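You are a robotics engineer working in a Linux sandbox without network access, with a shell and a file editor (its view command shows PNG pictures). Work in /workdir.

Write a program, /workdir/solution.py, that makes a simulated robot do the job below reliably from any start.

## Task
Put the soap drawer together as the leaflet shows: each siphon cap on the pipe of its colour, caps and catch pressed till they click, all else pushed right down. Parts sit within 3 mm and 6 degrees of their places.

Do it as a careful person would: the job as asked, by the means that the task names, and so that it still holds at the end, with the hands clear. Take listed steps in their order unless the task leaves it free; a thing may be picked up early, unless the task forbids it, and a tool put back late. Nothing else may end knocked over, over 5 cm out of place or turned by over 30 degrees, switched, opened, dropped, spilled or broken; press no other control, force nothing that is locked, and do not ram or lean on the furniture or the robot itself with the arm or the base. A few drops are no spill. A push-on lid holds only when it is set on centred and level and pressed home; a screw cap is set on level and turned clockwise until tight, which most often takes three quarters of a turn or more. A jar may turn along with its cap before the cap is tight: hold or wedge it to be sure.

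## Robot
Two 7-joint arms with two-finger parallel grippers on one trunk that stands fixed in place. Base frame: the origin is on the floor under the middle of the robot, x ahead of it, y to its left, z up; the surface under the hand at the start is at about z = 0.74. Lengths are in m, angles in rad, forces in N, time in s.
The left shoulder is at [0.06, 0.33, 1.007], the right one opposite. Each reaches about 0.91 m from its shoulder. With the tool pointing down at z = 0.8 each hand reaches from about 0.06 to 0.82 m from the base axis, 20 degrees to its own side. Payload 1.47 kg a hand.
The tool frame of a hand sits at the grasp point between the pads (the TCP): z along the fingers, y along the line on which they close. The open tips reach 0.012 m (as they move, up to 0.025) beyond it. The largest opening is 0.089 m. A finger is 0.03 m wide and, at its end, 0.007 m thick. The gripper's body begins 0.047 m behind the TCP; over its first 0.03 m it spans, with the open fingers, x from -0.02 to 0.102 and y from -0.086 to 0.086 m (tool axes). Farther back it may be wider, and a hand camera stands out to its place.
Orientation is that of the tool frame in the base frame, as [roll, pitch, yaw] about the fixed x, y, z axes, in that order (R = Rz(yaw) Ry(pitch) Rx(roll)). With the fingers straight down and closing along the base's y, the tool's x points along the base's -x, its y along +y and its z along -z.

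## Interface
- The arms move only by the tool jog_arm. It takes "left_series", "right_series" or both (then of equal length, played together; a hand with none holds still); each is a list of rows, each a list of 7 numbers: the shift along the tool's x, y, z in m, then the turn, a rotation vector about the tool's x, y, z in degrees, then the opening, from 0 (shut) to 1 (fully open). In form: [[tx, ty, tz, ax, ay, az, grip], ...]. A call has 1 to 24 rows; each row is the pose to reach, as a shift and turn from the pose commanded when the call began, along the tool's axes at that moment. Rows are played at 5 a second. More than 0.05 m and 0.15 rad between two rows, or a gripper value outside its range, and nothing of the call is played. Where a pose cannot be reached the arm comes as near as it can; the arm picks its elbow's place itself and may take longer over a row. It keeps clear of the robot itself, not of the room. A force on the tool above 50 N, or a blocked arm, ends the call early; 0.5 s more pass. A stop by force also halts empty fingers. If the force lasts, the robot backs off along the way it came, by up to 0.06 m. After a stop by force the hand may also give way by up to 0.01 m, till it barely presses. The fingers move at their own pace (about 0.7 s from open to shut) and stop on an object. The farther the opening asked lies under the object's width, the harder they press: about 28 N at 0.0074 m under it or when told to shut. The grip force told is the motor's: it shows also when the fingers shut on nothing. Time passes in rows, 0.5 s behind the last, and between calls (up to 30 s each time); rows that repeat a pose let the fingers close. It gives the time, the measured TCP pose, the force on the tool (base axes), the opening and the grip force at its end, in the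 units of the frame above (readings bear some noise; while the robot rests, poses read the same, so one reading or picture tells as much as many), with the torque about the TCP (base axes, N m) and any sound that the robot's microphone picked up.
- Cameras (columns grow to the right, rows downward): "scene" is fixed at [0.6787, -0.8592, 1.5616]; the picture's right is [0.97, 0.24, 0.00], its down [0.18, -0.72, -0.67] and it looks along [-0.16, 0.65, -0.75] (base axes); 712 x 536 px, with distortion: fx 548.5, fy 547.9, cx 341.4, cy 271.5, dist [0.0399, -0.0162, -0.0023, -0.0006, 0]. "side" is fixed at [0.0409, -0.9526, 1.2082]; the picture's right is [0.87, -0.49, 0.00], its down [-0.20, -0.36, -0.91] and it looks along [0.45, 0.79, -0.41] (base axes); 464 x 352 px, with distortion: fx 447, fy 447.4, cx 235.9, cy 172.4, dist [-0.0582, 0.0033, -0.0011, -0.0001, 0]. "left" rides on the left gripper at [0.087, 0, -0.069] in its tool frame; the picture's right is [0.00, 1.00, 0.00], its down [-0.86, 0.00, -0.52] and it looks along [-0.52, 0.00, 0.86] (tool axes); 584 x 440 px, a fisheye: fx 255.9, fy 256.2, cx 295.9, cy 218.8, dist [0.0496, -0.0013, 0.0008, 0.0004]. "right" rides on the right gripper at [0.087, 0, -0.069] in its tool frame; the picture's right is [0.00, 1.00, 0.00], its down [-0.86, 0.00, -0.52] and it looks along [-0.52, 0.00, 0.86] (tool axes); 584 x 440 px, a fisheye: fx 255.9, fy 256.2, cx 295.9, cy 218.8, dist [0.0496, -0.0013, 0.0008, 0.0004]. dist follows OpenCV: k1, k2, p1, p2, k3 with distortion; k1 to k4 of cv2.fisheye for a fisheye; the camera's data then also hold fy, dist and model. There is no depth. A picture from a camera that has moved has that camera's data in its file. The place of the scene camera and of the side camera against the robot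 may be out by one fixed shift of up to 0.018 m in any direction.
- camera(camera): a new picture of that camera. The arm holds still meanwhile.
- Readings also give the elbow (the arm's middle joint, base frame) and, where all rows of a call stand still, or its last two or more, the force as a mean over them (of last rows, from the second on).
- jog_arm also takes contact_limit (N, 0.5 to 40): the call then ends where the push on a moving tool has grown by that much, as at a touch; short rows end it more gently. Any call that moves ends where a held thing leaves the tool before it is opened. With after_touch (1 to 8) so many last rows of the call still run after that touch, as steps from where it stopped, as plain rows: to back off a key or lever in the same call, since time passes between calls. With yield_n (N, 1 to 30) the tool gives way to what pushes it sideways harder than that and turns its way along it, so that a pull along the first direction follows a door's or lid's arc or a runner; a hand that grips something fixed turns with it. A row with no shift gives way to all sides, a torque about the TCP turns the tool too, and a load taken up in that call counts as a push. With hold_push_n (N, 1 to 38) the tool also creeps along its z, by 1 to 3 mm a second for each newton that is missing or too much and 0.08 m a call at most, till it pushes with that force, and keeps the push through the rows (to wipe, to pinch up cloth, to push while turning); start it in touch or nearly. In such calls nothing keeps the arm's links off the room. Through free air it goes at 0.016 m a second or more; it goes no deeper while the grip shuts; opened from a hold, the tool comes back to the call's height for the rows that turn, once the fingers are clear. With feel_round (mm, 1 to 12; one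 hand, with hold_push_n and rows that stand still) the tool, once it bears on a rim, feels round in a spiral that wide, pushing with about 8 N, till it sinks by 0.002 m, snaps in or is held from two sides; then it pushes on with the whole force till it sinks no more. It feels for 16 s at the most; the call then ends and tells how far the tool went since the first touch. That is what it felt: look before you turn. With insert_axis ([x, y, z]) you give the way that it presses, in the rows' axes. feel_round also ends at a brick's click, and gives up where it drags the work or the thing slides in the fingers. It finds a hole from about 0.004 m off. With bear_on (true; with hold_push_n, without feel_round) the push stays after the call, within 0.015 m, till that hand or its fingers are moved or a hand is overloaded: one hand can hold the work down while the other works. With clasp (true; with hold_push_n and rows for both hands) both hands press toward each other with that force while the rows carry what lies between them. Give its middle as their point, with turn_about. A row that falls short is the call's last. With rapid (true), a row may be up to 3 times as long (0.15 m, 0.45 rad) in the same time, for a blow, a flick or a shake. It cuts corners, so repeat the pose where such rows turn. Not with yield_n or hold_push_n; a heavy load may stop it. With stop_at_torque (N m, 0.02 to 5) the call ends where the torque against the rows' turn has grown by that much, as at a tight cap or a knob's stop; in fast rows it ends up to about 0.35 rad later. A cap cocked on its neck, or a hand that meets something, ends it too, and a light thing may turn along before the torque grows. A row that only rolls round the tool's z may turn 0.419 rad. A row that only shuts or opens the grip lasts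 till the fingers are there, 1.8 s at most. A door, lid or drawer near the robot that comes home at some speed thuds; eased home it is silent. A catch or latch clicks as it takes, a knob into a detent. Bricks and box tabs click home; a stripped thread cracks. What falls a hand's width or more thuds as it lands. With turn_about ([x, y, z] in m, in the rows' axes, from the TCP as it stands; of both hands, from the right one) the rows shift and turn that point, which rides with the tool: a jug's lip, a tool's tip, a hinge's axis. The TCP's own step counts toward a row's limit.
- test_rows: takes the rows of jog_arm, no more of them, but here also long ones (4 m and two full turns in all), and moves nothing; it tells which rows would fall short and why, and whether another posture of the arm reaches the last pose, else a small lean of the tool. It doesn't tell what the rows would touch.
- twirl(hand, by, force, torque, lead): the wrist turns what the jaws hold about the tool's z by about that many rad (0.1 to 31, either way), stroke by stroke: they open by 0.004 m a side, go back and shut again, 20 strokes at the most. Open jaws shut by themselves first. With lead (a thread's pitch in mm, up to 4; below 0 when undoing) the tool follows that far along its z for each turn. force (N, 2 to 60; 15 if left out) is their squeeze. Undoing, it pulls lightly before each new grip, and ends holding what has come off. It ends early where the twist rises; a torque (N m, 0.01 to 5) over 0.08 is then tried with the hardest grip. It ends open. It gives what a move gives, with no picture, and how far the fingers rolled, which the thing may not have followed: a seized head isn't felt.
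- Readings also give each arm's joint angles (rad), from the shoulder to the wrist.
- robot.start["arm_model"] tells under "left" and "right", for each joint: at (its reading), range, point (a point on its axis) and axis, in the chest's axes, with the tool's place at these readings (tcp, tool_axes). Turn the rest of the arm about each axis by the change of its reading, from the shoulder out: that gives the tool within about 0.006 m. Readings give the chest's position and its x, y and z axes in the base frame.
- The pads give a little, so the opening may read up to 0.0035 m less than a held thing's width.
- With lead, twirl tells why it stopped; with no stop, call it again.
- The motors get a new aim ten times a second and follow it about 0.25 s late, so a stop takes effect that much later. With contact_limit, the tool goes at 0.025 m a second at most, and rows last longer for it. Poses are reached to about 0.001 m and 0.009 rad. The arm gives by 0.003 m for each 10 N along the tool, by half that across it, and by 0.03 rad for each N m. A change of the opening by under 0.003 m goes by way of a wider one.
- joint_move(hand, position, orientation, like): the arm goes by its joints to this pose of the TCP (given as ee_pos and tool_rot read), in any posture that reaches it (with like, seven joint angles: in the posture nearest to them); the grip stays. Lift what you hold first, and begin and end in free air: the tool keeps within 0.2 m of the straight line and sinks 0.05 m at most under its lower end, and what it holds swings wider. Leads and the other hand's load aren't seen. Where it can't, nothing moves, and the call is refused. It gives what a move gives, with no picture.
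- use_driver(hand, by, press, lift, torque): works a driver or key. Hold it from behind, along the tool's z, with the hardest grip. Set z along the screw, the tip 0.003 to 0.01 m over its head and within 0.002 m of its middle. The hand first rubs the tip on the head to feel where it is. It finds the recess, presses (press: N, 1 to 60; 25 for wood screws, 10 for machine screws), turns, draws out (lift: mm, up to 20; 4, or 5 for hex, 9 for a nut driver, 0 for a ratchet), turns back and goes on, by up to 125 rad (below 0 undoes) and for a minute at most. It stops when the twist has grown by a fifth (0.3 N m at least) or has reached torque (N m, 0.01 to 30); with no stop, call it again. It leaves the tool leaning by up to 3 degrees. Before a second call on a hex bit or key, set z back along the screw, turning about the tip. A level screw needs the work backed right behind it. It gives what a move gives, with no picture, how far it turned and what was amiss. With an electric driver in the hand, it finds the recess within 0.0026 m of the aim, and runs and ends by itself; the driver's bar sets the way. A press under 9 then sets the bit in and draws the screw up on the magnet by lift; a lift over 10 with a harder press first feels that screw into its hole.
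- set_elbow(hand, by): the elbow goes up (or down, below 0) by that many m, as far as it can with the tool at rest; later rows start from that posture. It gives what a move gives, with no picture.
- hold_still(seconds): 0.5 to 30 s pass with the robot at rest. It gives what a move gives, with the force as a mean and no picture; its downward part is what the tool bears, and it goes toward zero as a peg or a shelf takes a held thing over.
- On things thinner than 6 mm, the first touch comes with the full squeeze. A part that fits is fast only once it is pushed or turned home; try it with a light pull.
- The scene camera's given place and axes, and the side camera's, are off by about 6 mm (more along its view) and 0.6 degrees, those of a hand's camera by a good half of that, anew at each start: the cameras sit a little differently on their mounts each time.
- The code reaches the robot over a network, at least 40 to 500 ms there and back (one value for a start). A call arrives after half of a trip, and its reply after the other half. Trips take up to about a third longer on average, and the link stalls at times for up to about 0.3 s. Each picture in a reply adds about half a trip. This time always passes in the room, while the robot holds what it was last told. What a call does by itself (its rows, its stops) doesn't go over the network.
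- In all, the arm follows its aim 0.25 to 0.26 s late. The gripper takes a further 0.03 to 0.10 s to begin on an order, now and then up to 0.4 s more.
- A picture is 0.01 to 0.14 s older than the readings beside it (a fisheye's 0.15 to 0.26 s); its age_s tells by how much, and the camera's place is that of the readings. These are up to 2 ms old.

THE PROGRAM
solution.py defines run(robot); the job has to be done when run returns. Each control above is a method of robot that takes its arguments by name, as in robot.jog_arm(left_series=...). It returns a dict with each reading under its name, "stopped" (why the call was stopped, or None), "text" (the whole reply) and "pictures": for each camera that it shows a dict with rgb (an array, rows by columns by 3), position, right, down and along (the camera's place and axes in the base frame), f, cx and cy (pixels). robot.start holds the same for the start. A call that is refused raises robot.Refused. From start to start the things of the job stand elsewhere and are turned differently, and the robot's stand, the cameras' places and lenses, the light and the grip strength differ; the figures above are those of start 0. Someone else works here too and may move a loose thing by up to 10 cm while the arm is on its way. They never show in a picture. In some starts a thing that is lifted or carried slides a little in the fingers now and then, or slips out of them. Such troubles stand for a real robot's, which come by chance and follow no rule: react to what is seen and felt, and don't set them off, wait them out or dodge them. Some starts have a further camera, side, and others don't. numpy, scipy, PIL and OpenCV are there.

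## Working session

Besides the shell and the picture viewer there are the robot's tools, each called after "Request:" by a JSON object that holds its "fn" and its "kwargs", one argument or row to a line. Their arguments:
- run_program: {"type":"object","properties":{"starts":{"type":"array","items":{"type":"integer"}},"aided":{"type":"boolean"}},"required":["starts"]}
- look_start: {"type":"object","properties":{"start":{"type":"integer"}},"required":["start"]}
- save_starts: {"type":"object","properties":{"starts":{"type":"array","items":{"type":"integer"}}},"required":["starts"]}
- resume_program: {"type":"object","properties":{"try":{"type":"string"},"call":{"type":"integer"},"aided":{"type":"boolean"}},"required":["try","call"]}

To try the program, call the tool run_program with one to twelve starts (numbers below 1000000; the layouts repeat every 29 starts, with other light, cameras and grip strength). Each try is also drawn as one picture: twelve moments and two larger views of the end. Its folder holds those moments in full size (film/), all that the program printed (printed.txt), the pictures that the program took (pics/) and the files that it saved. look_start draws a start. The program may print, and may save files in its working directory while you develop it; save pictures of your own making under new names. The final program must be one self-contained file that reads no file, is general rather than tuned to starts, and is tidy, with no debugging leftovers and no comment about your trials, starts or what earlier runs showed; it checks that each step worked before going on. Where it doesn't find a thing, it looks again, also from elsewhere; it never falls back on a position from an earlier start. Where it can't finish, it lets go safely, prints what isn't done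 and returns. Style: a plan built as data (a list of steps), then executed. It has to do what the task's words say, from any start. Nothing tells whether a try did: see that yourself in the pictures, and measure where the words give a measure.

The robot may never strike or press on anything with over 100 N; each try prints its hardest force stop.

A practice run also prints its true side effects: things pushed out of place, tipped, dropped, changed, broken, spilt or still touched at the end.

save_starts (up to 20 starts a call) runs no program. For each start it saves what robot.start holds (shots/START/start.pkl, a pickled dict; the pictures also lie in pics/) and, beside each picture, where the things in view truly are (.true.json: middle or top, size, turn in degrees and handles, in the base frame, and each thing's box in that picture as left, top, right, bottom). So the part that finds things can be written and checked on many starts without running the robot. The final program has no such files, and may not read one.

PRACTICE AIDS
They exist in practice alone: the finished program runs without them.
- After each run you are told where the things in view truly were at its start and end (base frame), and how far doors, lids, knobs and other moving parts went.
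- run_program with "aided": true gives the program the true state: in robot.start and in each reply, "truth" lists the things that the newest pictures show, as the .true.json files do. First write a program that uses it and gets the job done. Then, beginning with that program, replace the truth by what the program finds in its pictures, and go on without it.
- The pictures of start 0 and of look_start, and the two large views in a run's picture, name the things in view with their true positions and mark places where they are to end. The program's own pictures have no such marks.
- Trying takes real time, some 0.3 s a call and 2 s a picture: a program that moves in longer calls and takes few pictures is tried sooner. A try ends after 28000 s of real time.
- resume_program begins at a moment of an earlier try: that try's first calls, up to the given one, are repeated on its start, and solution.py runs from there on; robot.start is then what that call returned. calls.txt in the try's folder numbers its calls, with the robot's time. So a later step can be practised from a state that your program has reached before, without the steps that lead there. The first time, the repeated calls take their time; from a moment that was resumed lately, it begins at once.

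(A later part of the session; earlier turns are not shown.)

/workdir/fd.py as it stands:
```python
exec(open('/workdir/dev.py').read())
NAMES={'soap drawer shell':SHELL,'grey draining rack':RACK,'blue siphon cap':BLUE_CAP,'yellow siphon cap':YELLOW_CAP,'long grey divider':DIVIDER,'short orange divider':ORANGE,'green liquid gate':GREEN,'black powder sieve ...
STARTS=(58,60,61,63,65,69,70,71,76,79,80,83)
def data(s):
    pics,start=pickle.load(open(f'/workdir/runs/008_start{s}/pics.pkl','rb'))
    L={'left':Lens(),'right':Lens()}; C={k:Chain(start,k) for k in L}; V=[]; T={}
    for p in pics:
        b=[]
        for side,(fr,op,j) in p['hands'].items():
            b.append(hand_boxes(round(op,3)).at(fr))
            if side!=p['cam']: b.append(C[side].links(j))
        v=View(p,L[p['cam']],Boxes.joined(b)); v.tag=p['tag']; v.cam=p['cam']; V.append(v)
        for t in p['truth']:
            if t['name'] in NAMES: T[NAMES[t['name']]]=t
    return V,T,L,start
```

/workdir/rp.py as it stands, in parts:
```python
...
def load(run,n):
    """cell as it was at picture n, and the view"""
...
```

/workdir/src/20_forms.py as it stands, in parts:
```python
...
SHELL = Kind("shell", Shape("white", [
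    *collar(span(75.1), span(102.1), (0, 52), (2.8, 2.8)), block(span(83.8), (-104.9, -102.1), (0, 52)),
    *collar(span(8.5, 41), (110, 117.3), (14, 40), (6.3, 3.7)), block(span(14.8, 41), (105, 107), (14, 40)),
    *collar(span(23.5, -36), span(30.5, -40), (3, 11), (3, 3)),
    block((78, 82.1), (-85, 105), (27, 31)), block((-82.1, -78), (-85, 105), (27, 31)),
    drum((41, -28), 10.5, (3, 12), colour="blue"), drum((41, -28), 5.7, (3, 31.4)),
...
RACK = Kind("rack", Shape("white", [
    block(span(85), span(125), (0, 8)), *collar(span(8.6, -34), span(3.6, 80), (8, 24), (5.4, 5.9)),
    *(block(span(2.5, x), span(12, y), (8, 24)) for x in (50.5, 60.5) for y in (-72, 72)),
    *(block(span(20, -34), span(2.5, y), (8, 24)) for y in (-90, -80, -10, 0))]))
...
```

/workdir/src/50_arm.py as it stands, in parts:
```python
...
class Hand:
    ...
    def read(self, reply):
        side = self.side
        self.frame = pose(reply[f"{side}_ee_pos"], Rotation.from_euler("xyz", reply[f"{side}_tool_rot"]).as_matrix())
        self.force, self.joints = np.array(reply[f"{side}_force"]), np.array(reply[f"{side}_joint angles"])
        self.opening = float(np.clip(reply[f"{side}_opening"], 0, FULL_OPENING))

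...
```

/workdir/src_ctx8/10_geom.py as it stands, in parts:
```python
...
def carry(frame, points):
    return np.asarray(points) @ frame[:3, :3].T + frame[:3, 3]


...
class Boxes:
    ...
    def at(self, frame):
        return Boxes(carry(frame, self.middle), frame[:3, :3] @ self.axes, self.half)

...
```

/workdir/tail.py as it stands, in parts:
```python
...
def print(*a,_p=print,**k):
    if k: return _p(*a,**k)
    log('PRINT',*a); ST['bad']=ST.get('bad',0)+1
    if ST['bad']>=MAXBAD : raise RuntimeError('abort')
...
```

```bash
cd /workdir && cat src/20_forms* src/40_find*; cat tail.py
```

```text
# ---------------------------------------------------------------- the things (sizes in mm)

TABLE = 0.74
TABLE_TINT = np.array([0.86, 1.0, 1.07])
WORK_AREA = ((0.2, 1.06), (-0.72, 0.66))
HUES = {"red": (359, 10, 0.55), "orange": (21, 11, 0.5), "yellow": (48, 14, 0.5), "green": (112, 30, 0.24),
        "teal": (168, 14, 0.22), "blue": (221, 13, 0.42), "purple": (277, 25, 0.4)}


def span(half, middle=0.0):
    return middle - half, middle + half


def collar(x, y, z, wall):
    """Four walls round the opening x by y."""
    wide, long = (x[0] - wall[0], x[1] + wall[0]), (y[0] - wall[1], y[1] + wall[1])
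    return [block((wide[0], x[0]), long, z), block((x[1], wide[1]), long, z),
            block(wide, (long[0], y[0]), z), block(wide, (y[1], long[1]), z)]


@dataclass(frozen=True)
class Pinch:
    """Two faces that the pads can take: their axis and distance, points midway between them, and how far
    past such a point the finger tips may go. With no width it is a spot to press with the shut fingers."""
    axis: int
    width: float
    points: tuple
    depths: tuple = (0,)


@dataclass(eq=False)
class Kind:
    """A thing's form and pinches, how many turns about its upright are alike, the axes about which half a turn
    leaves it looking much the same, and whether it stands."""
    name: str
    shape: Shape
    pinches: tuple = ()
    fold: int = 1
    half_turns: tuple = ()
    stands: bool = True

    def alike(self, frame):
        return [frame @ standing(0, 0, 0, 2 * np.pi * k / self.fold) for k in range(self.fold)]

    def difference(self, frame, goal):
        """How far the thing in a frame is beside a goal, how far above it, and by how much it is turned."""
        off, angle = carry(frame - goal, self.shape.middle), min(gap(same, goal)[1] for same in self.alike(frame))
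        if self.fold > 2:
            angle = np.linalg.norm(swing_between(frame[:3, 2], goal[:3, 2]))
        return np.linalg.norm(off[:2]), off[2], angle


def press_spots(*points):
    return Pinch(0, 0, points), Pinch(1, 0, points)


def cap(colour):
    return Kind(f"{colour} cap", Shape(colour, [drum((0, 0), 10, (0, 27.7)), drum((0, 0), 12, (27.7, 31.6))], 2),
                (Pinch(0, 24, ((0, 0, 29.6),), (12, 8)), Pinch(0, 20, ((0, 0, 8),), (6,)),
                 Pinch(0, 0, ((0, 0, 31.6),))), fold=12)


def short_plate(name, colour, length, height):
    top, aside = height - 9, length / 2 - 10
    return Kind(name, Shape(colour, [Prism(plate(length, height, 4), 0, -1.5, 1.5)], 2),
                (Pinch(0, 3, ((0, 0, top), (0, 8, top), (0, aside, top), (0, aside, 9)), (8, 4)),
                 Pinch(2, height, ((0, 0, height / 2), (0, aside - 4, height / 2)), (6, 0.5)),
                 Pinch(1, length, ((0, 0, 12),), (6, 0.5)), *press_spots((0, 0, height))),
                fold=2, half_turns=(X,), stands=False)


SHELL = Kind("shell", Shape("white", [
    *collar(span(75.1), span(102.1), (0, 52), (2.8, 2.8)), block(span(83.8), (-104.9, -102.1), (0, 52)),
    *collar(span(8.5, 41), (110, 117.3), (14, 40), (6.3, 3.7)), block(span(14.8, 41), (105, 107), (14, 40)),
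    *collar(span(23.5, -36), span(30.5, -40), (3, 11), (3, 3)),
    block((78, 82.1), (-85, 105), (27, 31)), block((-82.1, -78), (-85, 105), (27, 31)),
    drum((41, -28), 10.5, (3, 12), colour="blue"), drum((41, -28), 5.7, (3, 31.4)),
    drum((41, 60), 10.5, (3, 12), colour="yellow"), drum((41, 60), 5.7, (3, 31.4)),
    block(span(77.5), span(104.5), (0, 3.5), drawn=False),
    block(span(6, 5), (96, 102), (3, 51), drawn=False), block(span(6, 5), (-102, -96), (3, 51), drawn=False),
    block((69, 75), span(6), (3, 51), drawn=False), block((-75, -69), span(6, 45.3), (3, 51), drawn=False)]),
    (Pinch(0, 3, tuple((x, y, 45) for y in (20, -25, -60, 75) for x in (-76.5, 76.5)), (8,)),
     Pinch(1, 3, tuple((x, y, 45) for x in (-20, -40, 35) for y in (-103.5, 103.5)), (8,))))
RACK = Kind("rack", Shape("white", [
    block(span(85), span(125), (0, 8)), *collar(span(8.6, -34), span(3.6, 80), (8, 24), (5.4, 5.9)),
    *(block(span(2.5, x), span(12, y), (8, 24)) for x in (50.5, 60.5) for y in (-72, 72)),
    *(block(span(20, -34), span(2.5, y), (8, 24)) for y in (-90, -80, -10, 0))]))
BLUE_CAP, YELLOW_CAP = cap("blue"), cap("yellow")
DIVIDER = Kind("long grey divider", Shape("white", [
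    Prism(plate(202, 48, 4), 0, -1.5, 1.5),
    *(block((1.5, 7.5), span(1.5, y), (0, 47)) for y in (-3.5, 3.5)),
    *(block((-7.5, -1.5), span(1.5, y), (0, 47)) for y in (41.8, 48.8))], 2),
    (Pinch(0, 3, tuple((0, y, 39) for y in (22.6, -24, -45, 70)), (9, 5)),
     Pinch(2, 48, tuple((0, y, 24) for y in sorted(range(-80, 81, 20), key=abs)), (9, 6, 4.5, 3, 2)),
     Pinch(1, 10, tuple((x, y, z) for z in (24, 12, 36) for x, y in ((4.5, 0), (-4.5, 45.3))), (2.5,)),
     *press_spots((0, 22, 48), (0, -22, 48))), half_turns=(X, Y, Z), stands=False)
ORANGE = short_plate("orange divider", "orange", 67.7, 47.8)
GREEN = short_plate("green gate", "green", 77.7, 43.8)
SIEVE = Kind("black sieve", Shape("black", [
    block(span(38), span(21.5), (7.8, 11)), block(span(15.2), span(2.3), (11, 40)),
    block((34.5, 38), span(21.5), (0, 8)), block((-38, -34.5), span(21.5), (0, 8))], 2),
    (Pinch(1, 4.6, ((0, 0, 32),), (11, 6)), Pinch(0, 30.4, ((0, 0, 30),), (11,)),
     Pinch(1, 43, ((0, 0, 9.5), (24, 0, 9.5)), (6,)), Pinch(0, 76, ((0, 0, 6),), (4,)), *press_spots((0, 0, 40))), fold=2)
CUP_MOUTH = Mark(Z, [(x, y, 35.7) for x in (-14, 0, 14) for y in (-20, 0, 20)],
                 [(s * x, s * y, 35.7) for s in (-1, 1) for x, y in ((21.6, -15), (21.6, 15), (-10, 28.5), (10, 28.5))], 0.2)
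CUP = Kind("purple cup", Shape("purple", [Prism(rounded(span(22.7), span(29.6), 3.6), 2, 0, 35.7)], 2, CUP_MOUTH),
           (Pinch(1, 60, ((0, 0, 29), (0, 0, 18), (0, 0, 7)), (10,)),
            Pinch(0, 46, ((0, 0, 29), (0, 0, 18), (0, 0, 7)), (10,)),
            *press_spots((20, 0, 35.7), (0, 27, 35.7))), fold=2)
COVER = Kind("teal cover", Shape("teal", [
    Prism(rounded(span(37.1), span(51.1), 3.4), 2, 12, 14.9), drum((0, -18), 18, (14.9, 29)),
    block((30, 32.7), span(45.2), (0, 12)), block((-32.7, -30), span(45.2), (0, 12))], 2),
    (Pinch(1, 36, ((0, -18, 24),), (7, 4)), Pinch(0, 36, ((0, -18, 24),), (7, 4)),
     Pinch(0, 74, ((0, 0, 13.5), (0, 30, 13.5)), (7,)), *press_spots((0, -3, 29))), half_turns=(Z,))
CATCH = Kind("red catch", Shape("red", [
    block(span(14), span(7), (16, 27.6)), block(span(8.1), span(2.7), (0, 16))], 1.5),
    (Pinch(0, 28, ((0, 0, 22), (0, 9.5, 22), (0, -9.5, 22), (0, 13, 22), (0, -13, 22)), (4, 1)),
     Pinch(1, 14.5, ((0, 0, 22), (8, 0, 22)), (5, 2)), Pinch(1, 5.5, ((0, 0, 5), (0, 0, -5)), (5,)),
     *press_spots((0, 3, 27.6), (0, 11, 27.6))), fold=2)
PANEL = Kind("white front panel", Shape("white", [
    Prism(rounded(span(6), (0, 68), 2.5), 0, -90.6, 90.6), block(span(47), (-10.5, -6), (30, 34), drawn=False),
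    block((79.3, 90.5), (6, 13.5), (0, 56.5)), block((-90.5, -79.3), (6, 13.5), (0, 56.5))],
    mark=Mark(-Y, [(x, -6, 18) for x in (-30, 0, 30)], [(-60, -6, 18), (60, -6, 18)], 0.4)),
    (Pinch(1, 12, tuple((x, 0, 61) for x in (0, -25, 25)), (7, 5)),
     Pinch(2, 68, tuple((x, 0, 34) for x in (0, -30, 30, -60, 60)), (6, 3)), *press_spots((0, 0, 68))),
    half_turns=(Z,))

# ---------------------------------------------------------------- finding things

BEARINGS = np.arange(16, dtype=np.float32) * np.pi / 8
COMPASS = np.c_[np.cos(BEARINGS), np.sin(BEARINGS)]


def edge_maps(views, colour, grid, blockers):
    """For each outward bearing, how clearly the views show an edge of that colour at the grid's points."""
    total = np.zeros((len(BEARINGS), *grid.shape[:2]), np.float32)
    seen, sum_up = np.full(grid.shape[:2], 0.4, np.float32), np.ones((1, 3))
    for view in views:
        pixels, shown = view.cover(grid, blockers)
        seen += shown
        rgb, own = view.sample(pixels), view.sample(pixels, view.tint(colour))
        by_x, by_y = cv2.Sobel(rgb, -1, 0, 1), cv2.Sobel(rgb, -1, 1, 0)
        xx, yy, xy = (cv2.transform(product, sum_up) for product in (by_x * by_x, by_y * by_y, by_x * by_y))
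        strength = ramp(np.sqrt(xx + yy) / (1 + 1.4 * cv2.transform(rgb, sum_up)), 0.03, 0.15)
        at = np.nonzero(shown & (strength > 0.05) & (cv2.dilate(own, None) > 0.1))
        bearing = np.arctan2(2 * xy[at], xx[at] - yy[at]) / 2
        across = 1.2 * np.array([np.cos(bearing), np.sin(bearing)])
        ahead, behind = (map_coordinates(own, at + side * across, order=1) for side in (1, -1))
        facing = np.cos(bearing - BEARINGS[:, None])
        merit = np.where(facing > 0, behind * (1 - 0.5 * ahead), ahead * (1 - 0.5 * behind))
        total[:, at[0], at[1]] += strength[at] * merit * np.exp(8 * (facing * facing - 1))
    return np.stack([cv2.GaussianBlur(layer, (0, 0), 0.7) for layer in total / seen])


def level_outline(shape, frame, count=90):
    """Points on the level edges that outline a form from above, and their outward bearings."""
    middle = carry(frame, shape.middle)
    eyes = [middle + 0.3 * Z + 0.2 * turn(k * np.pi / 3 * Z) @ X for k in range(6)]
    index = np.concatenate([seen[outline] for seen, outline in
                            (shape.edges_from(carry(inverse(frame), eye)) for eye in eyes)])
    index = np.sort(index[np.abs(shape.tangents[index] @ frame[2, :3]) < 0.3])
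    index = index[np.linspace(0, len(index) - 1, min(count, len(index))).astype(int)]
    across = np.cross(shape.tangents[index] @ frame[:3, :3].T, Z)
    across *= np.sign((across * (shape.outward[index] @ frame[:3, :3].T)).sum(1))[:, None]
    return carry(frame, shape.points[index]), np.arctan2(across[:, 1], across[:, 0])


def resting(shape, rotation):
    """The frame, so turned, in which a form just touches the table, with its middle over the origin."""
    return pose(np.r_[-(rotation @ shape.middle)[:2], TABLE - (shape.corners @ rotation[2]).min()], rotation)


def rests_of(kind, slender=2.2):
    """A thing upright, and the other ways in which it may rest: no higher than `slender` times its least width."""
    frames, ups = [], []
    for rotation in (turn(np.pi / 2 * axis) for axis in (0 * Y, Y, -Y, X, -X, 2 * Y)):
        size = np.ptp(kind.shape.corners @ rotation.T, axis=0)
        if not frames or size[2] < slender * size[:2].min() and all(rotation[2] @ up < 0.9 for up in ups):
            ups += [same[2, :3] for same in kind.alike(pose(rotation=rotation))]
            frames.append(resting(kind.shape, rotation))
    return frames


def leanings_of(kind):
    """The ways in which a long, flat thing may lie propped on others."""
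    along = kind.shape.lengthwise
    return [resting(kind.shape, turn(pitch * np.cross(along, Z)) @ turn(roll * along))
            for pitch in (0, 0.08, 0.16, 0.25) for roll in np.arange(8) * np.pi / 8 if along.any()]


def sweep(kind, rests, views, spots, blockers, count):
    """The likeliest frames of a thing that rests in one of these ways with its middle near one of the spots."""
    shape, pitch, maps, found = kind.shape, 0.003, {}, []
    rim = int(np.linalg.norm(shape.corners - shape.middle, axis=1).max() / pitch) + 2
    low, high = spots.min(0)[:2], spots.max(0)[:2]
    grid = plane_grid(np.c_[low - rim * pitch, high + (rim + 1) * pitch], TABLE, pitch)
    rows, columns = np.array(grid.shape[:2]) - 2 * rim
    allowed = np.zeros((rows, columns), np.uint8)
    allowed[tuple(((spots[:, :2] - low) / pitch).astype(int).T)] = 1
    allowed = cv2.dilate(allowed, None)
    for rest in rests:
        points, bearings = level_outline(shape, rest)
        heights = np.rint((points[:, 2] - TABLE) / 0.006).astype(int)
        for height in set(heights) - set(maps):
            maps[height] = edge_maps(views, shape.colour, grid + np.float32(0.006 * height * Z), blockers)
        radius = np.linalg.norm(points[:, :2], axis=1).max()
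        headings = np.arange(0, 2 * np.pi / (kind.fold if rest[2, 2] > 0.9 else 1), min(0.3, 2 * pitch / radius))
        merits = np.zeros((len(headings), rows, columns), np.float32)
        sides = np.rint(bearings * 2 / np.pi + 0.01).astype(int) % 4
        for merit, heading in zip(merits, headings):
            cells = rim + np.rint((points @ turn(heading * Z).T)[:, :2] / pitch).astype(int)
            layers = np.rint((bearings + heading) * 8 / np.pi).astype(int) % 16
            sums = np.zeros((4, rows, columns), np.float32)
            for side, height, layer, (row, column) in zip(sides, heights, layers, cells):
                sums[side] += maps[height][layer, row:row + rows, column:column + columns]
            merit += allowed * np.sqrt(sums).sum(0) ** 2 / len(points)
        near, peaks = max(4, int(0.25 * radius / pitch)), []
        for _ in range(4 * count):
            k, row, column = np.unravel_index(merits.argmax(), merits.shape)
            frame = standing(*grid[row + rim, column + rim, :2], 0, headings[k]) @ rest
            if merits[k, row, column] > 0.03 and shape.boxes.at(frame).clearance(blockers, 0.0) > -0.009:
                peaks.append((merits[k, row, column], frame))
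            alike = np.abs(wrapped(headings - headings[k])) < 0.5
            merits[alike, max(0, row - near):row + near + 1, max(0, column - near):column + near + 1] = 0
        found += peaks[:count]
    return [frame for merit, frame in found if merit > 0.4 * max(merit for merit, _ in found)]


def clouds(colour, views, spots, blockers):
    """The largest clouds of points over the spots at which the views agree on a colour."""
    grid = plane_grid(np.c_[spots.min(0) - 0.03, spots.max(0) + 0.03][:2], TABLE, 0.004)
    layers = np.array([grid + np.float32(height * Z) for height in np.arange(0.002, 0.08, 0.005)])
    hits, seen = np.zeros((2, *layers.shape[:3]), np.float32)
    for view, k in itertools.product(views, range(len(layers))):
        pixels, shown = view.cover(layers[k], blockers)
        hits[k] += shown * view.sample(pixels, view.tint(colour))
        seen[k] += shown
    labels, _ = label(hits > np.maximum(1.3, 0.6 * seen), np.ones((3, 3, 3)))
    sizes = np.bincount(labels.ravel())[1:]
    return [layers[labels == k + 1] for k in np.argsort(-sizes)[:2] if sizes[k] > max(10, 0.1 * sizes.max())]


def touching_planes(shape, view, cloud):
    """Planes through the camera (outward normal, offset) all round the patch of colour that shows a cloud."""
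    eye, size = view.frame[:3, 3], np.linalg.norm(np.ptp(shape.corners, axis=0))
    patches, _ = label(view.tint(shape.colour) > 0.5)
    own = map_coordinates(patches, view.pixels(cloud).T[::-1], order=0)
    rays = view.rays(np.argwhere(np.isin(patches, own[own > 0]))[:, ::-1])
    sight = cloud.mean(0) - eye
    spots = rays * np.linalg.norm(sight)
    rays = rays[(np.linalg.norm(spots - sight, axis=1) < 0.65 * size) & ~view.blockers.grown(0.002).hide(eye, eye + spots)]
    if len(rays) < 20:
        return np.zeros((0, 4))
    axes = turn(swing_between(Z, unit(sight)))
    local = rays @ axes
    normals = unit(np.c_[COMPASS, -(local[:, :2] / local[:, 2:] @ COMPASS.T).max(0)]) @ axes.T
< truncated lines 258-275 >
...ne])[..., 0]
            beyond = (middles @ normals.T - wanted) / 0.002
            beyond[:, -1] = 3 * beyond[:, -1].clip(0)
            share = np.where(beyond[:, :-1] > 0, 0.4, 1.0)
            weight = np.c_[share / (1 + beyond[:, :-1] ** 2), 9 * (beyond[:, -1] > 0)]
        return (share * np.log1p(beyond[:, :-1] ** 2)).sum(1) + beyond[:, -1] ** 2, middles

    rotations, frames = Rotation.from_quat(chance.normal(size=(3000, 4))).as_matrix(), []
    costs, _ = rated(rotations)
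    for _ in range(count):
        first = best = rotations[costs.argmin()]
        for spread in (0.15, 0.1, 0.06, 0.03):
            near = best @ Rotation.from_rotvec(np.r_[[0 * Z], spread * chance.normal(size=(40, 3))]).as_matrix()
            near_costs, middles = rated(near)
            best, middle = near[near_costs.argmin()], middles[near_costs.argmin()]
        frames.append(pose(middle - best @ shape.middle, best))
        for same in kind.alike(pose(rotation=first)) + kind.alike(pose(rotation=best)):
            costs[(rotations * same[:3, :3]).sum((1, 2)) > 1 + 2 * np.cos(0.6)] = np.inf
    return frames


def best_views(views, point, count):
    """The nearest views that show the point."""
    def rank(view):
        shown = view.shows(view.pixels(point)) and not view.blockers.hide(view.frame[:3, 3], point[None])[0]
        return np.linalg.norm(view.frame[:3, 3] - point) + (not shown)
    return sorted(views, key=rank)[:count]


def set_firmly(shape, frame, blockers):
    """The frame set square on the table, if the thing nearly stands so or has nothing else to lean on; or None."""
    *down, offset = shape.footings[(shape.footings[:, :3] @ frame[2, :3]).argmin()]
    swing = swing_between(frame[:3, :3] @ down, -Z)
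    rotation = turn(swing) @ frame[:3, :3]
    firm = pose(carry(frame, shape.middle) - rotation @ shape.middle, rotation)
    drop = firm[2, 3] - TABLE - offset
    alone = shape.boxes.at(frame).clearance(blockers, 0.004) >= 0.004
    tolerance = (0.2, 0.006) if alone else (0.1, 0.002) if frame[2, 2] > 0.9 else (0, 0)
    return shifted(firm, -drop * Z) if np.linalg.norm(swing) < tolerance[0] and abs(drop) < tolerance[1] else None


def settled(kind, frame, blockers):
    """A fit that starts from the frame; a thing that does not rest firmly on the table is free to lean."""
    firm = set_firmly(kind.shape, frame, blockers)
    frame, rise, lean = (frame, 0.003, 0.06) if firm is None else (firm, 0.0002, 0.001)
    return Fit(kind.shape, frame, leeway(frame, np.eye(3), (0.02, 0.02, rise), (lean, lean, 0.5)), blockers)


def right_way_round(kind, fit, views):
    """The fit or, where the pictures favour that, one of its half turns; all are judged at the very same place."""
    about = pose(kind.shape.middle * Z)
    turns = [np.eye(4)] + [about @ pose(rotation=turn(np.pi * axis)) @ inverse(about) for axis in kind.half_turns]
    rivals = [Fit(kind.shape, fit.frame @ half, 1e12 * np.eye(6), fit.blockers) for half in turns]
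    for rival in rivals:
        adjust([rival], views, NEAR[-1:])
    best = max(rivals, key=lambda rival: rival.score + 0.015 * (rival is rivals[0]))
    return fit if best is rivals[0] else best


def doubt_of_rest(shape, frame, blockers):
    """How much it counts against a frame that the thing would be sunk in others, topple or be not upright."""
    corners, free = carry(frame, shape.corners), shape.boxes.at(frame).clearance(blockers)
    feet = (corners - carry(frame, shape.filling.mean(0)))[corners[:, 2] < TABLE + 0.005, :2]
    topples = free > 0.004 and (not len(feet) or (feet @ COMPASS.T).max(0).min() < -0.003)
    sunk = max(-free, TABLE + 0.003 - corners[:, 2].min())
    return max(0.5 * ramp(sunk, 0.005, 0.009), 0.3 * topples, 0.08 * (frame[2, 2] < 0.9))


def identify(kind, rests, views, floors, blockers, tumbled):
    """The best fit of a thing that rests on one of the floors, each a set of level spots, or has tumbled; or None."""
    shape = kind.shape

    def fitted(frame):
        near, fit = best_views(views, carry(frame, shape.middle), 4), settled(kind, frame, blockers)
        adjust([fit], near, (6, 4, 2.5, 1.5))
        fit = right_way_round(kind, fit, near)
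        astray = np.linalg.norm((np.concatenate(floors) - carry(fit.frame, shape.middle))[:, :2], axis=1).min()
        fit.score *= 1 - max(doubt_of_rest(shape, fit.frame, blockers), 0.5 * ramp(astray, 0.004, 0.008))
        return fit

    fits = [fitted(frame) for spots in floors if len(spots) for frame in sweep(
        kind, [shifted(rest, Z * (spots[0, 2] - TABLE)) for rest in rests], views, spots, blockers, 3)]
    for cloud in clouds(shape.colour, views, np.concatenate(floors), blockers) if tumbled else ():
        fits += map(fitted, tumbles(kind, best_views(views, cloud.mean(0), 4), cloud))
    if fits and shape.lengthwise.any():
        best = max(fits, key=lambda fit: fit.score).frame
        fits += [fitted(best @ pose(0.015 * k * shape.lengthwise)) for k in range(-4, 5)]
    return max(fits, key=lambda fit: fit.score, default=None)


def opened(mask, size):
    return cv2.morphologyEx(mask, cv2.MORPH_OPEN, np.ones((size, size), np.uint8))


class Ground:
    """The table top on a grid of 5 mm: how far it extends, and what stands along its back."""

    def __init__(self, views):
        self.grid = plane_grid(WORK_AREA, TABLE, 0.005)
        covers = [view.cover(self.grid) for view in views]
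        votes = sum(shown * (view.sample(pixels, view.tint("table")) - 0.3)
                    for view, (pixels, shown) in zip(views, covers))
        bare = (votes > 0.2).astype(np.uint8)
        _, labels, stats, _ = cv2.connectedComponentsWithStats(opened(bare, 5))
        largest = (labels == 1 + stats[1:, cv2.CC_STAT_AREA].argmax()).astype(np.uint8)
        corners = cv2.boxPoints(cv2.minAreaRect(cv2.findNonZero(largest)))
        top = cv2.fillConvexPoly(np.zeros_like(largest), np.rint(corners).astype(np.int32), 1)
        _, labels = cv2.connectedComponents(opened(top * (1 - bare) * (self.grid[..., 0] > 0.72), 8))
        behind = np.cumsum(np.isin(labels, labels[top.any(1)][-10:]) & (labels > 0), 0) > 0
        self.inland = cv2.distanceTransform(top * ~behind, cv2.DIST_L2, 5) * 0.005
        (_, back), (first, _) = WORK_AREA
        strips = [(first + 0.005 * k, 0.005 * behind[:, k:k + 6].sum(0).max()) for k in range(0, len(behind[0]), 6)]
        self.back_row = Boxes.spanning([[(back - max(depth, 0.06), back + 0.2), (y - 0.005, y + 0.03),
                                         (TABLE - 0.01, TABLE + 0.27)] for y, depth in strips])

    def margin(self, points):
        """How far the points lie from the table's edges and from its back row."""
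        cells = np.rint((points[..., :2] - self.grid[0, 0, :2]) / 0.005).astype(int)
        return self.inland[tuple(np.moveaxis(cells.clip(0, np.array(self.inland.shape) - 1), -1, 0))]

    def floors(self, at, point, within, long):
        """Spots near a point where a thing may lie: on the table, on the rack, in the shell or, if long, across it."""
        spots = self.grid[self.inland > 0.012]
        spots = spots[np.linalg.norm((spots - point)[:, :2], axis=1) < within]
        floors = []
        for kind, half, levels in ((RACK, (0.085, 0.125), [0.008]), (SHELL, (0.075, 0.102), [0.004] + [0.052] * long)):
            if kind in at:
                over = (np.abs(carry(inverse(at[kind]), spots)[:, :2]) < half).all(1)
                floors += [spots[over] + level * Z for level in levels]
                spots = spots[~over]
        return [spots] + floors


# ================= dev harness =================
import pickle, time, traceback, sys
LOG=open('log.txt','w'); np.set_printoptions(precision=2,suppress=True,linewidth=200)
NAMES={'soap drawer shell':SHELL,'grey draining rack':RACK,'blue siphon cap':BLUE_CAP,'yellow siphon cap':YELLOW_CAP,'long grey divider':DIVIDER,'short orange divider':ORANGE,'green liquid gate':GREEN,'black powder sieve':SIEVE,'purple gel cup':CUP,'teal softener cover':COVER,'red release catch':CATCH,'white front panel':PANEL}
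ST=dict(t=0,n=0,depth=0,cell=None,pic=0,truth={})
def log(*a): print('%4d %5.0f'%(ST['n'],ST['t']),' '*ST['depth'],*a,file=LOG,flush=True)
def brief(x):
    if isinstance(x,Kind): return x.name
    if isinstance(x,Hand): return x.side
    if isinstance(x,Step): return x.kind.name
    if isinstance(x,Stand): return '[%s w%.0f o%.0f t%.0f c%.2f]'%(x.hand.side[0],x.grasp.width*1000,x.opening*1000,np.degrees(np.arccos(min(1,-x.tool[2,2]))),x.cost)
    if isinstance(x,(bool,np.bool_,str,type(None))): return str(x)
    if isinstance(x,float): return '%.4g'%x
    return ''
def fr(F): return '%s r%s'%(np.round(F[:3,3]*1000,1),np.round(np.degrees(turn_of(F[:3,:3])),1))
def traced(name,after=None):
    f=globals()[name]
    def g(*a,**k):
        log(name,*filter(None,map(brief,a))); ST['depth']+=1
        try: r=f(*a,**k)
        except Trouble as e: log('TROUBLE',e); raise
        finally: ST['depth']-=1
        if after: after(r,*a)
        return r
    globals()[name]=g
def state(c):
    return dict(n=ST['n'],at={k.name:F for k,F in c.at.items()},fitted=[k.name for k in c.fitted],hands={h.side:dict(frame=h.frame,opening=h.opening,joints=h.joints,lens=(h.lens.twist,h.lens.weight,h.lens.cast),camera=h.camera,load=h.load and (h.load.kind.name,h.load.grasp.frame,h.load.grasp.width)) for h in c.hands},ground=c.ground and (c.ground.inland.astype(np.float32),vars(c.ground.back_row)))
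INJECT=0.3
def drop(r,k):
    """dev only: lets a carried part fall now and then, to practise the recovery"""
    c=ST['cell']; rng=ST.setdefault('rng',np.random.default_rng(int(abs(r.start['left_ee_pos'][0]+r.start['right_ee_pos'][1])*1e4)))
    for h in c.hands:
        key=h.side+'_series'
        if h.load and not c.other(h).load and key in k and len(k)==1 and len(k[key])>4 and h.load.kind not in ST.setdefault('dropped',[]) and h.load.kind is not SHELL and rng.random()<INJECT:
            ST['dropped'].append(h.load.kind); rows=k[key][:rng.integers(2,len(k[key])+1)]; last=rows[-1][:6]
            if len(rows)>1: r.jog_arm(**{key:rows}); last=[0.]*6
            r.jog_arm(**{key:[last+[min(1,(h.opening+0.012)/FULL_OPENING)]]*2}); rep=r.jog_arm(**{key:[[0.]*7]*2}); ST['n']+=2
            log('INJECTED DROP',h.load.kind.name,'tool',np.round(np.array(rep[h.side+'_ee_pos'])*1000)); ST['bad']=ST.get('bad',0)-1
            return rep
class Spy:
    def __init__(s,r): s.r=r; s.start=r.start; s.Refused=r.Refused
    def __getattr__(s,name):
        def call(**k):
            rep=drop(s.r,k) if INJECT and name=='jog_arm' else None
            rep=rep or getattr(s.r,name)(**k); ST['n']+=1; ST['t']=rep.get('time',ST['t'])
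            for t in rep.get('truth') or []:
                if t['name'] in NAMES: ST['truth'][NAMES[t['name']]]=t
            odd={q:v for q,v in rep.items() if q not in s.start and q not in ('truth','every row is in reach') and 'mean' not in q and 'joints allow' not in q and q!='taken' and 'stopped in' not in q}
            if (rep['stopped'] and 'as much as was asked' not in rep['stopped'] or odd) and name!='test_rows': log('~',name,str(rep['stopped'])[:120],str(odd)[:120])
            if name=='test_rows' and odd: log('~ short',str(odd)[:140])
            if name=='camera':
                ST['pic']+=1; pickle.dump((rep['pictures'][k['camera']],k['camera'],state(ST['cell']),rep.get('truth')),open('p%03d.pkl'%ST['pic'],'wb'))
            return rep
        return call
_picture=picture
def picture(cell,hand):
    v=_picture(cell,hand); v.tag='%s%d'%(hand.side[0],ST['pic']); return v
_refit=refit
def refit(cell,kind,views,frame):
    f=_refit(cell,kind,views,frame); k=0; frames=[frame]; t=ST['truth'].get(kind)
    log('refit',kind.name,','.join(v.tag for v in views),'%.2f'%f.score,'alt%d'%k*bool(k),'d',np.round((f.frame-frames[k])[:3,3]*1000,1),'%.1fdeg'%np.degrees(gap(f.frame,frames[k])[1]),*(['err',np.round(1000*(carry(f.frame,kind.shape.middle)-t['centre']))] if t else [])); return f
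_adjust=adjust
def adjust(fits,*a,**k):
    r=_adjust(fits,*a,**k); ST.setdefault('scores',[]).append(round(float(fits[0].score),2)); return r
_gauge=regauge
def regauge(cell,hand,views,*a):
    ST['scores']=[]; r=_gauge(cell,hand,views,*a); t=ST['truth'].get(hand.load.kind)
    log('gauge',','.join(v.tag for v in views),'%.2f'%r.score,ST['scores'][:6],max(ST['scores']),fr(inverse(hand.frame)@r.frame@hand.load.grasp.frame),*(['err',np.round(1000*(carry(r.frame,r.shape.middle)-t['centre']))] if t else [])); return r
_search=search
def search(cell,kind,*a,**k):
    ST['searching']=1; f=_search(cell,kind,*a,**k); ST['searching']=0; t=ST['truth'].get(kind)
    if f is None or f.score<0.3 or kind is DIVIDER or len(a)>1 or (t and np.linalg.norm(carry(f.frame,kind.shape.middle)-t['centre'])>0.005): log('search',kind.name,f and ('%.2f'%f.score,fr(f.frame)),t and t['centre'])
    return f
_feel=Hand.feel
def feel(h,target,limit,*a):
    r=_feel(h,target,limit,*a); log('feel',limit,r,'left',np.round((h.frame-target)[:3,3]*1000,1),'F',h.force,*(['z%.1f'%((h.held()[2,3]-TABLE)*1000)] if h.load else [])); return r
Hand.feel=feel
_open=Hand.set_opening
def set_opening(h,o): _open(h,o); log('opening %.1f -> %.1f'%(o*1000,h.opening*1000),'F',h.force)
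Hand.set_opening=set_opening
for n in ('take_stock','locate','seize','put_down','hand_over','slide','press','unwind','survey','stand_clear','regroup','set_aside'): traced(n)
traced('insert',lambda r,*a: log('clicked',r))
traced('inspect',lambda r,c,s: log('=> seen',bool(r),'off',fr(inverse(c.at[SHELL]@s.place)@c.at[s.kind]),np.array(misplacement(c,s))*[1000,1000,57.3]))
traced('carry_out',lambda r,c,s: log('==== DONE' if r else '==== FAILED',s[0].kind.name))
_Cell=Cell
def Cell(r): ST['cell']=_Cell(r); return ST['cell']
_run=run
def print(*a,_p=print,**k):
    if k: return _p(*a,**k)
    log('PRINT',*a); ST['bad']=ST.get('bad',0)+1
    if ST['bad']>=MAXBAD : raise RuntimeError('abort')
MAXBAD=6
_co=carry_out
def carry_out(c,steps):
    ST['bad']=0
    try: return _co(c,steps) or True
    except RuntimeError: log('ABORT STEP',steps[0].kind.name); ST['bad']=0; ST['aborts']=ST.get('aborts',0)+1
    stand_clear(c); return ST['aborts']<3
_push=Hand.push
_rwr=right_way_round
def right_way_round(kind,fit,views):
    r=_rwr(kind,fit,views)
    if r is not fit and not ST.get('searching'): log('FLIP',kind.name,'%.2f -> %.2f'%(fit.score,r.score))
    return r
def push(h,f,*a,**k):
    _push(h,f,*a,**k); log('push',f,k or '','F',h.force,'tool',np.round(h.frame[:3,3]*1000,1),*(['z%.1f'%((h.held()[2,3]-TABLE)*1000)] if h.load else []))
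Hand.push=push
def run(robot):
    pickle.dump(dict(robot.start),open('start.pkl','wb'))
    try: _run(Spy(robot))
    except RuntimeError: log('ABORT')
    except Exception: log(traceback.format_exc()); sys.stdout.write(traceback.format_exc()[-300:])
    pickle.dump(state(ST['cell']),open('end.pkl','wb')); log('cpu',time.process_time())
```

```bash
cd /workdir && ls runs | tail -12; cd runs/023_start222; ls | grep -v pkl; grep -n "carry_out white" log.txt | head; awk '/carry_out white/{f=1} f' log.txt | head -90 | cut -c1-200
```

```text
019_start200
020_start180
021_start180
022_start180
023_start203
023_start205
023_start208
023_start209
023_start211
023_start219
023_start221
023_start222
calls.txt
film
film.png
log.txt
pics
printed.txt
solution.py
```

```bash
cd /workdir && cat rp.py ed.py; cat q13.py; cat runs/023_start222/printed.txt | head -30
```

```text
exec(open('/workdir/fd.py').read())
import sys
BY={k.name:k for k in NAMES.values()}
def load(run,n):
    """cell as it was at picture n, and the view"""
    d=glob.glob(f'/workdir/runs/{run}')[0]
    class R: start=pickle.load(open(d+'/start.pkl','rb'))
    p,side,st,truth=pickle.load(open(d+'/p%03d.pkl'%n,'rb'))
    c=Cell(R); c.at={BY[k]:F for k,F in st['at'].items()}; c.fitted=[BY[k] for k in st['fitted']]; c.truth={NAMES[t['name']]:t for t in truth or [] if t['name'] in NAMES}
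    for h in c.hands:
        s=st['hands'][h.side]; h.frame,h.opening,h.joints,h.camera=s['frame'],s['opening'],s['joints'],s['camera']; h.asked=h.opening
        h.lens.twist,h.lens.weight,h.lens.cast=s['lens']
        if s['load']: h.load=Load(BY[s['load'][0]],Grasp(s['load'][1],s['load'][2]))
    if st['ground']:
        g=Ground.__new__(Ground); g.grid=plane_grid(WORK_AREA,TABLE,0.005); g.inland=st['ground'][0]; g.back_row=Boxes(**st['ground'][1]); c.ground=g
    h=c.hands[side=='right']; R.camera=lambda camera:{'pictures':{camera:p}}
    v=picture(c,h); v.tag=side[0]+str(n); v.raw=p; return c,v
def crop(v,kind,F,size=(380,330),pad=25,blockers=None,reach=2):
    """overlay: green = edge found near the model, red = not"""
    pts=v.pixels(carry(F,kind.shape.corners)); lo=np.maximum(pts.min(0)-pad,0).astype(int); hi=np.minimum(pts.max(0)+pad,v.rgb.shape[1::-1]).astype(int)
    if (hi-lo).min()<4: return np.zeros((10,10,3),np.uint8)
    sc=min(size[0]/(hi-lo)[0],size[1]/(hi-lo)[1]); M=np.array([[sc,0,-lo[0]*sc],[0,sc,-lo[1]*sc]],float)
    im=cv2.warpAffine((v.rgb*255).astype(np.uint8),M,tuple(((hi-lo)*sc).astype(int).tolist()),flags=cv2.INTER_CUBIC)
    e=find_edges(v,kind.shape,F,blockers or Boxes.joined([]),reach)
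    if e:
        good=ramp(e.trust,0.07,0.3)*np.exp(-(misfit(e,F)[0]/0.9)**2)
        for u,g,o in zip((v.pixels(carry(F,e.points))-lo)*sc,good,e.outline): cv2.circle(im,(int(u[0]*16),int(u[1]*16)),20 if o else 12,(0,255,0) if g>0.4 else (255,0,0),-1,cv2.LINE_AA,4)
    return im
def strip(run,ns,kind,fn='v/a.png',n=4,**k):
    ims=[]
    for i in ns:
        c,v=load(run,i); ims.append(crop(v,kind,c.where(kind),blockers=c.screens(kind),**k))
    sheet(ims,n,fn,list(ns))
def sub(f,a,b,n=1):
    f='/workdir/'+(f if '.' in f else __import__('glob').glob('/workdir/src/'+f+'*')[0][9:]); s=open(f).read(); assert a in s,(f,a); open(f,'w').write(s.replace(a,b,n))
def redo(f,name,new):
    """replace a top-level def/class"""
    import re
    f=__import__('glob').glob('/workdir/src/'+f+'*')[0]; s=open(f).read()
    m=re.search(r'^(@[^\n]*\n)*(def|class) '+name+r'\b.*?(?=\n\n\n|\n\Z)',s,re.S|re.M); assert m,name
    s=s[:m.start()]+new.strip('\n')+s[m.end():]; open(f,'w').write(s.replace('\n\n\n\n\n\n','\n\n\n'))
exec(open('/workdir/rp.py').read())
import sys
run=sys.argv[1]; ns=list(map(int,sys.argv[2:])); ims=[]
for n in ns:
    c,v=load(run,n); ims.append((v.rgb*255).astype(np.uint8))
sheet(ims,3,'v/a.png',ns)
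```

```bash
cd /workdir/runs/023_start222; awk '/DONE red/{f=1} f' log.txt | head -70 | cut -c1-200; python - <<'E'
import os; os.chdir('/workdir')
exec(open('/workdir/rp.py').read())
import glob
ps=sorted(glob.glob('runs/023_start222/p*.pkl'))
for n in list(range(17,len(ps)+1,12)):
    c,v=load('023_start222',n)
    print(n,{k.name:(np.round(carry(c.at[k],k.shape.middle)[:2]*1000), c.truth.get(k) and c.truth[k]['centre']) for k in (RACK,SHELL) if k in c.at})
E
```

```text
 760  1257  ==== DONE red catch
 760  1257  carry_out
 760  1257   locate white front panel
 763  1261    refit white front panel r140 0.59  d [-1.9  1.5 -0.1] 0.6deg err [-1.  1. -0.]
 767  1268    refit white front panel r140,r141 0.74  d [ 0.5 -1.3 -0. ] 0.1deg err [-0. -0. -0.]
 767  1268    search white front panel ('0.64', '[ 633.2 -148.6  740.2] r[   0.   -0. -178.]') [0.633, -0.149, 0.774]
 767  1268    refit white front panel r140,r141 0.73  d [-0.4  0.5 -0.3] 0.1deg err [-0. -1. -0.]
 767  1268   seize white front panel [r w12 o28 t0 c0.02] True
 770  1276    refit white front panel r142 0.62  d [ 0.2 -0.2  0. ] 0.2deg err [-0. -1. -0.]
 770  1276    refit white front panel r142,r140,r141 0.71  d [ 0.2 -0.2 -0. ] 0.1deg err [-0. -1. -0.]
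 774  1280    feel 5.0 True left [1.  0.4 0.2] F [1.  0.1 0.2]
 779  1285    opening 0.0 -> 12.0 F [ 0.5  1.  -0.5]
 780  1287   insert white front panel [r w12 o26 t0 c0.00]
 786  1294    refit shell r143,l144 0.60  d [ 0.9 -2.7 -0. ] 0.1deg err [-0. -2. -0.]
 786  1294    gauge r143,l144 0.70 [0.7, 0.7, 0.7, 0.7] 0.7 [ 0.3  0.6 -0. ] r[ 0.1 -0.1  0. ] err [ 0. -0.  0.]
 788  1298    feel 5.0 True left [1.3 0.2 1.1] F [ 0.6 -0.7 -0.9] z56.0
 795  1304    feel 5.0 False left [ 0.5  0.3 54.5] F [ 0.   0.8 -0.1] z52.8
 796  1309    ~ jog_arm stopped in row 2 (right hand): it sank and bears again, or is held from two sides; the commanded pose is now the measure {'the right tool went since the first touch': [-0.0007,
 796  1309    push 10.0 {'feel_round': 3} F [-0.3 -1.  -0.7] tool [491.7 131.  827.2] z8.5
 797  1311    push 10.0  F [-3.  -2.6 10.1] tool [492.7 132.4 827.1] z8.3
 798  1313    push 15.0  F [-2.3 -3.5 14.2] tool [492.9 133.  827.1] z8.3
 799  1314    push 1.0  F [ 0.4  0.  -0.1] tool [491.8 131.6 827.2] z8.5
 800  1316    opening 26.0 -> 26.4 F [-1.   0.6  0. ]
 801  1318   clicked False
 801  1318   inspect white front panel
 812  1333    refit shell l145,l146,l147 0.69  d [0.6 3.6 0.2] 0.1deg err [-1. -0.  0.]
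 812  1333    refit white front panel l145,l146,l147 0.71  d [ 0.9 -1.8 -1.8] 1.4deg err [-0. -2. -0.]
 812  1333   => seen True off [-0.8  1.4  5.9] r[0.1 1.4 0.1] [1.3  5.9  1.41]
 812  1333   press white front panel
 816  1341    feel 5.0 False left [-0.3  0.4 11.7] F [-1.2  0.   1.6]
 817  1342    push 10.0  F [-3.3  0.4  8.9] tool [468.4 127.7 839.3]
 818  1344    push 15.0  F [-6.4  1.6 15.7] tool [468.9 127.5 839.2]
 819  1346    push 1.0  F [-1.   0.4  0.6] tool [467.1 128.6 839.2]
 820  1348   inspect white front panel
 829  1363    refit shell l148,l149,l150 0.59  d [ 1.1 -0.5 -0. ] 0.3deg err [ 0. -0.  0.]
 829  1363    refit white front panel l148,l149,l150 0.70  d [-0.2  0.3  0.2] 0.7deg err [ 1. -1. -0.]
 829  1363   => seen True off [-0.7  0.2  5.9] r[-0.5  1.4 -0.1] [0.48 5.9  1.48]
 829  1363   seize white front panel [l w12 o28 t1 c0.02] True
 832  1368    refit white front panel l151 0.61  d [ 0.3  0.  -1.1] 0.7deg err [ 0. -1. -2.]
 832  1368    refit white front panel l151,l148,l149,l150 0.69  d [ 0.  -0.   0.1] 0.0deg err [ 1. -1. -1.]
 835  1372    feel 5.0 True left [ 0.4  0.9 -1.2] F [-0.6  0.1 -0.5]
 837  1374    opening 0.0 -> 11.6 F [-0.2 -0.3 -0.1]
 839  1374   INJECTED DROP white front panel tool [493. 129. 841.]
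 840  1378   PRINT white front panel: the white front panel slipped out of the fingers
 840  1378   regroup
 841  1379    locate shell
 844  1383     refit shell l152 0.55  d [ 0.4 -0.2 -0. ] 0.0deg err [ 1. -1. -0.]
 844  1383   inspect white front panel
 853  1398    refit shell l153,l154,l155 0.62  d [-0.2 -0.   0. ] 0.0deg err [ 1. -1.  0.]
 853  1398    refit white front panel l153,l154,l155 0.71  d [ 0.1 -0.4  0.3] 0.5deg err [-0. -2. -0.]
 853  1398   => seen True off [-0.7  0.3  5.7] r[-0.3  1.5  0. ] [0.48 5.71 1.49]
 853  1398   seize white front panel [l w12 o28 t1 c0.02] True
 856  1402    refit white front panel l156 0.57  d [ 0.2 -0.1 -0.9] 0.6deg err [-0. -2. -2.]
 856  1402    refit white front panel l156,l153,l154,l155 0.69  d [-0.  -0.2  0.4] 0.1deg err [-0. -2. -0.]
 861  1408    feel 5.0 True left [-0.   0.2  0.2] F [-0.2  0.8  0. ]
 862  1409    opening 0.0 -> 12.0 F [-0.8  0.1  0.3]
 863  1410   insert white front panel [l w12 o26 t0 c0.00]
 869  1416    refit shell l157,r158 0.62  d [ 0.5 -1.7 -0. ] 0.1deg err [ 0. -3. -0.]
 869  1416    gauge l157,r158 0.61 [0.61, 0.61, 0.61, 0.62] 0.62 [ 0.1  0.2 -0.1] r[ 0.1  0.1 -0.1] err [-0. -1.  0.]
 870  1418    feel 5.0 True left [0.3 0.5 0.8] F [-0.2  0.3 -1.7] z55.7
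 877  1424    feel 5.0 False left [ 0.7  0.  53.8] F [ 0.8 -0.4  1.2] z52.2
 878  1431    ~ jog_arm stopped in row 2 (left hand): it sank and bears again, or is held from two sides; the commanded pose is now the measured {'the left tool went since the first touch': [0.0004, 0
 878  1431    push 10.0 {'feel_round': 3} F [-0.2 -0.1  0.2] tool [496.  132.6 826.9] z7.4
 879  1433    push 10.0  F [-2.5  2.2  9.6] tool [496.6 132.1 827.2] z7.7
 880  1435    push 15.0  F [-3.   1.3 14.1] tool [497.3 132.  826.7] z7.2
 881  1436    push 1.0  F [ 1.3 -0.9  0.7] tool [496.1 132.2 827.1] z7.5
 882  1438    opening 26.0 -> 26.8 F [ 0.4  0.5 -0.1]
 883  1440   clicked False
 883  1440   inspect white front panel
 894  1456    refit shell l159,l160,l161 0.72  d [0.7 5.  0.2] 0.7deg err [ 0. -1.  0.]
17 {'rack': (array([546., 244.]), [0.545, 0.246, 0.752]), 'shell': (array([482.,   5.]), [0.482, 0.005, 0.766])}
29 {'rack': (array([546., 244.]), [0.545, 0.246, 0.752]), 'shell': (array([482.,   5.]), [0.482, 0.005, 0.766])}
41 {'rack': (array([546., 244.]), [0.545, 0.246, 0.752]), 'shell': (array([483.,   7.]), [0.483, 0.006, 0.766])}
53 {'rack': (array([546., 244.]), [0.545, 0.246, 0.752]), 'shell': (array([483.,   6.]), [0.483, 0.006, 0.766])}
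65 {'rack': (array([546., 244.]), [0.544, 0.246, 0.752]), 'shell': (array([481.,   5.]), [0.482, 0.007, 0.766])}
77 {'rack': (array([546., 244.]), [0.552, 0.225, 0.752]), 'shell': (array([484.,   7.]), [0.482, 0.007, 0.766])}
89 {'rack': (array([546., 244.]), [0.552, 0.225, 0.752]), 'shell': (array([483.,   7.]), [0.484, 0.007, 0.766])}
101 {'rack': (array([546., 244.]), [0.552, 0.225, 0.752]), 'shell': (array([484.,   7.]), [0.484, 0.008, 0.766])}
113 {'rack': (array([546., 244.]), [0.552, 0.225, 0.752]), 'shell': (array([485.,   8.]), [0.484, 0.008, 0.766])}
125 {'rack': (array([546., 244.]), [0.552, 0.225, 0.752]), 'shell': (array([485.,   8.]), [0.484, 0.008, 0.766])}
137 {'rack': (array([546., 244.]), [0.552, 0.225, 0.752]), 'shell': (array([485.,   8.]), [0.484, 0.008, 0.766])}
149 {'rack': (array([546., 244.]), [0.553, 0.225, 0.752]), 'shell': (array([485.,   9.]), [0.486, 0.009, 0.766])}
161 {'rack': (array([546., 244.]), [0.553, 0.225, 0.752]), 'shell': (array([487.,   6.]), [0.488, 0.012, 0.766])}
173 {'rack': (array([546., 244.]), [0.553, 0.225, 0.752]), 'shell': (array([490.,  10.]), [0.491, 0.01, 0.766])}
185 {'rack': (array([546., 244.]), [0.553, 0.225, 0.752]), 'shell': (array([490.,   9.]), [0.491, 0.009, 0.766])}
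197 {'rack': (array([546., 244.]), [0.553, 0.225, 0.752]), 'shell': (array([492.,   9.]), [0.493, 0.009, 0.766])}
209 {'rack': (array([546., 244.]), [0.554, 0.224, 0.752]), 'shell': (array([495.,   9.]), [0.495, 0.009, 0.766])}
221 {'rack': (array([546., 244.]), [0.554, 0.224, 0.752]), 'shell': (array([495.,   8.]), [0.496, 0.008, 0.766])}
```

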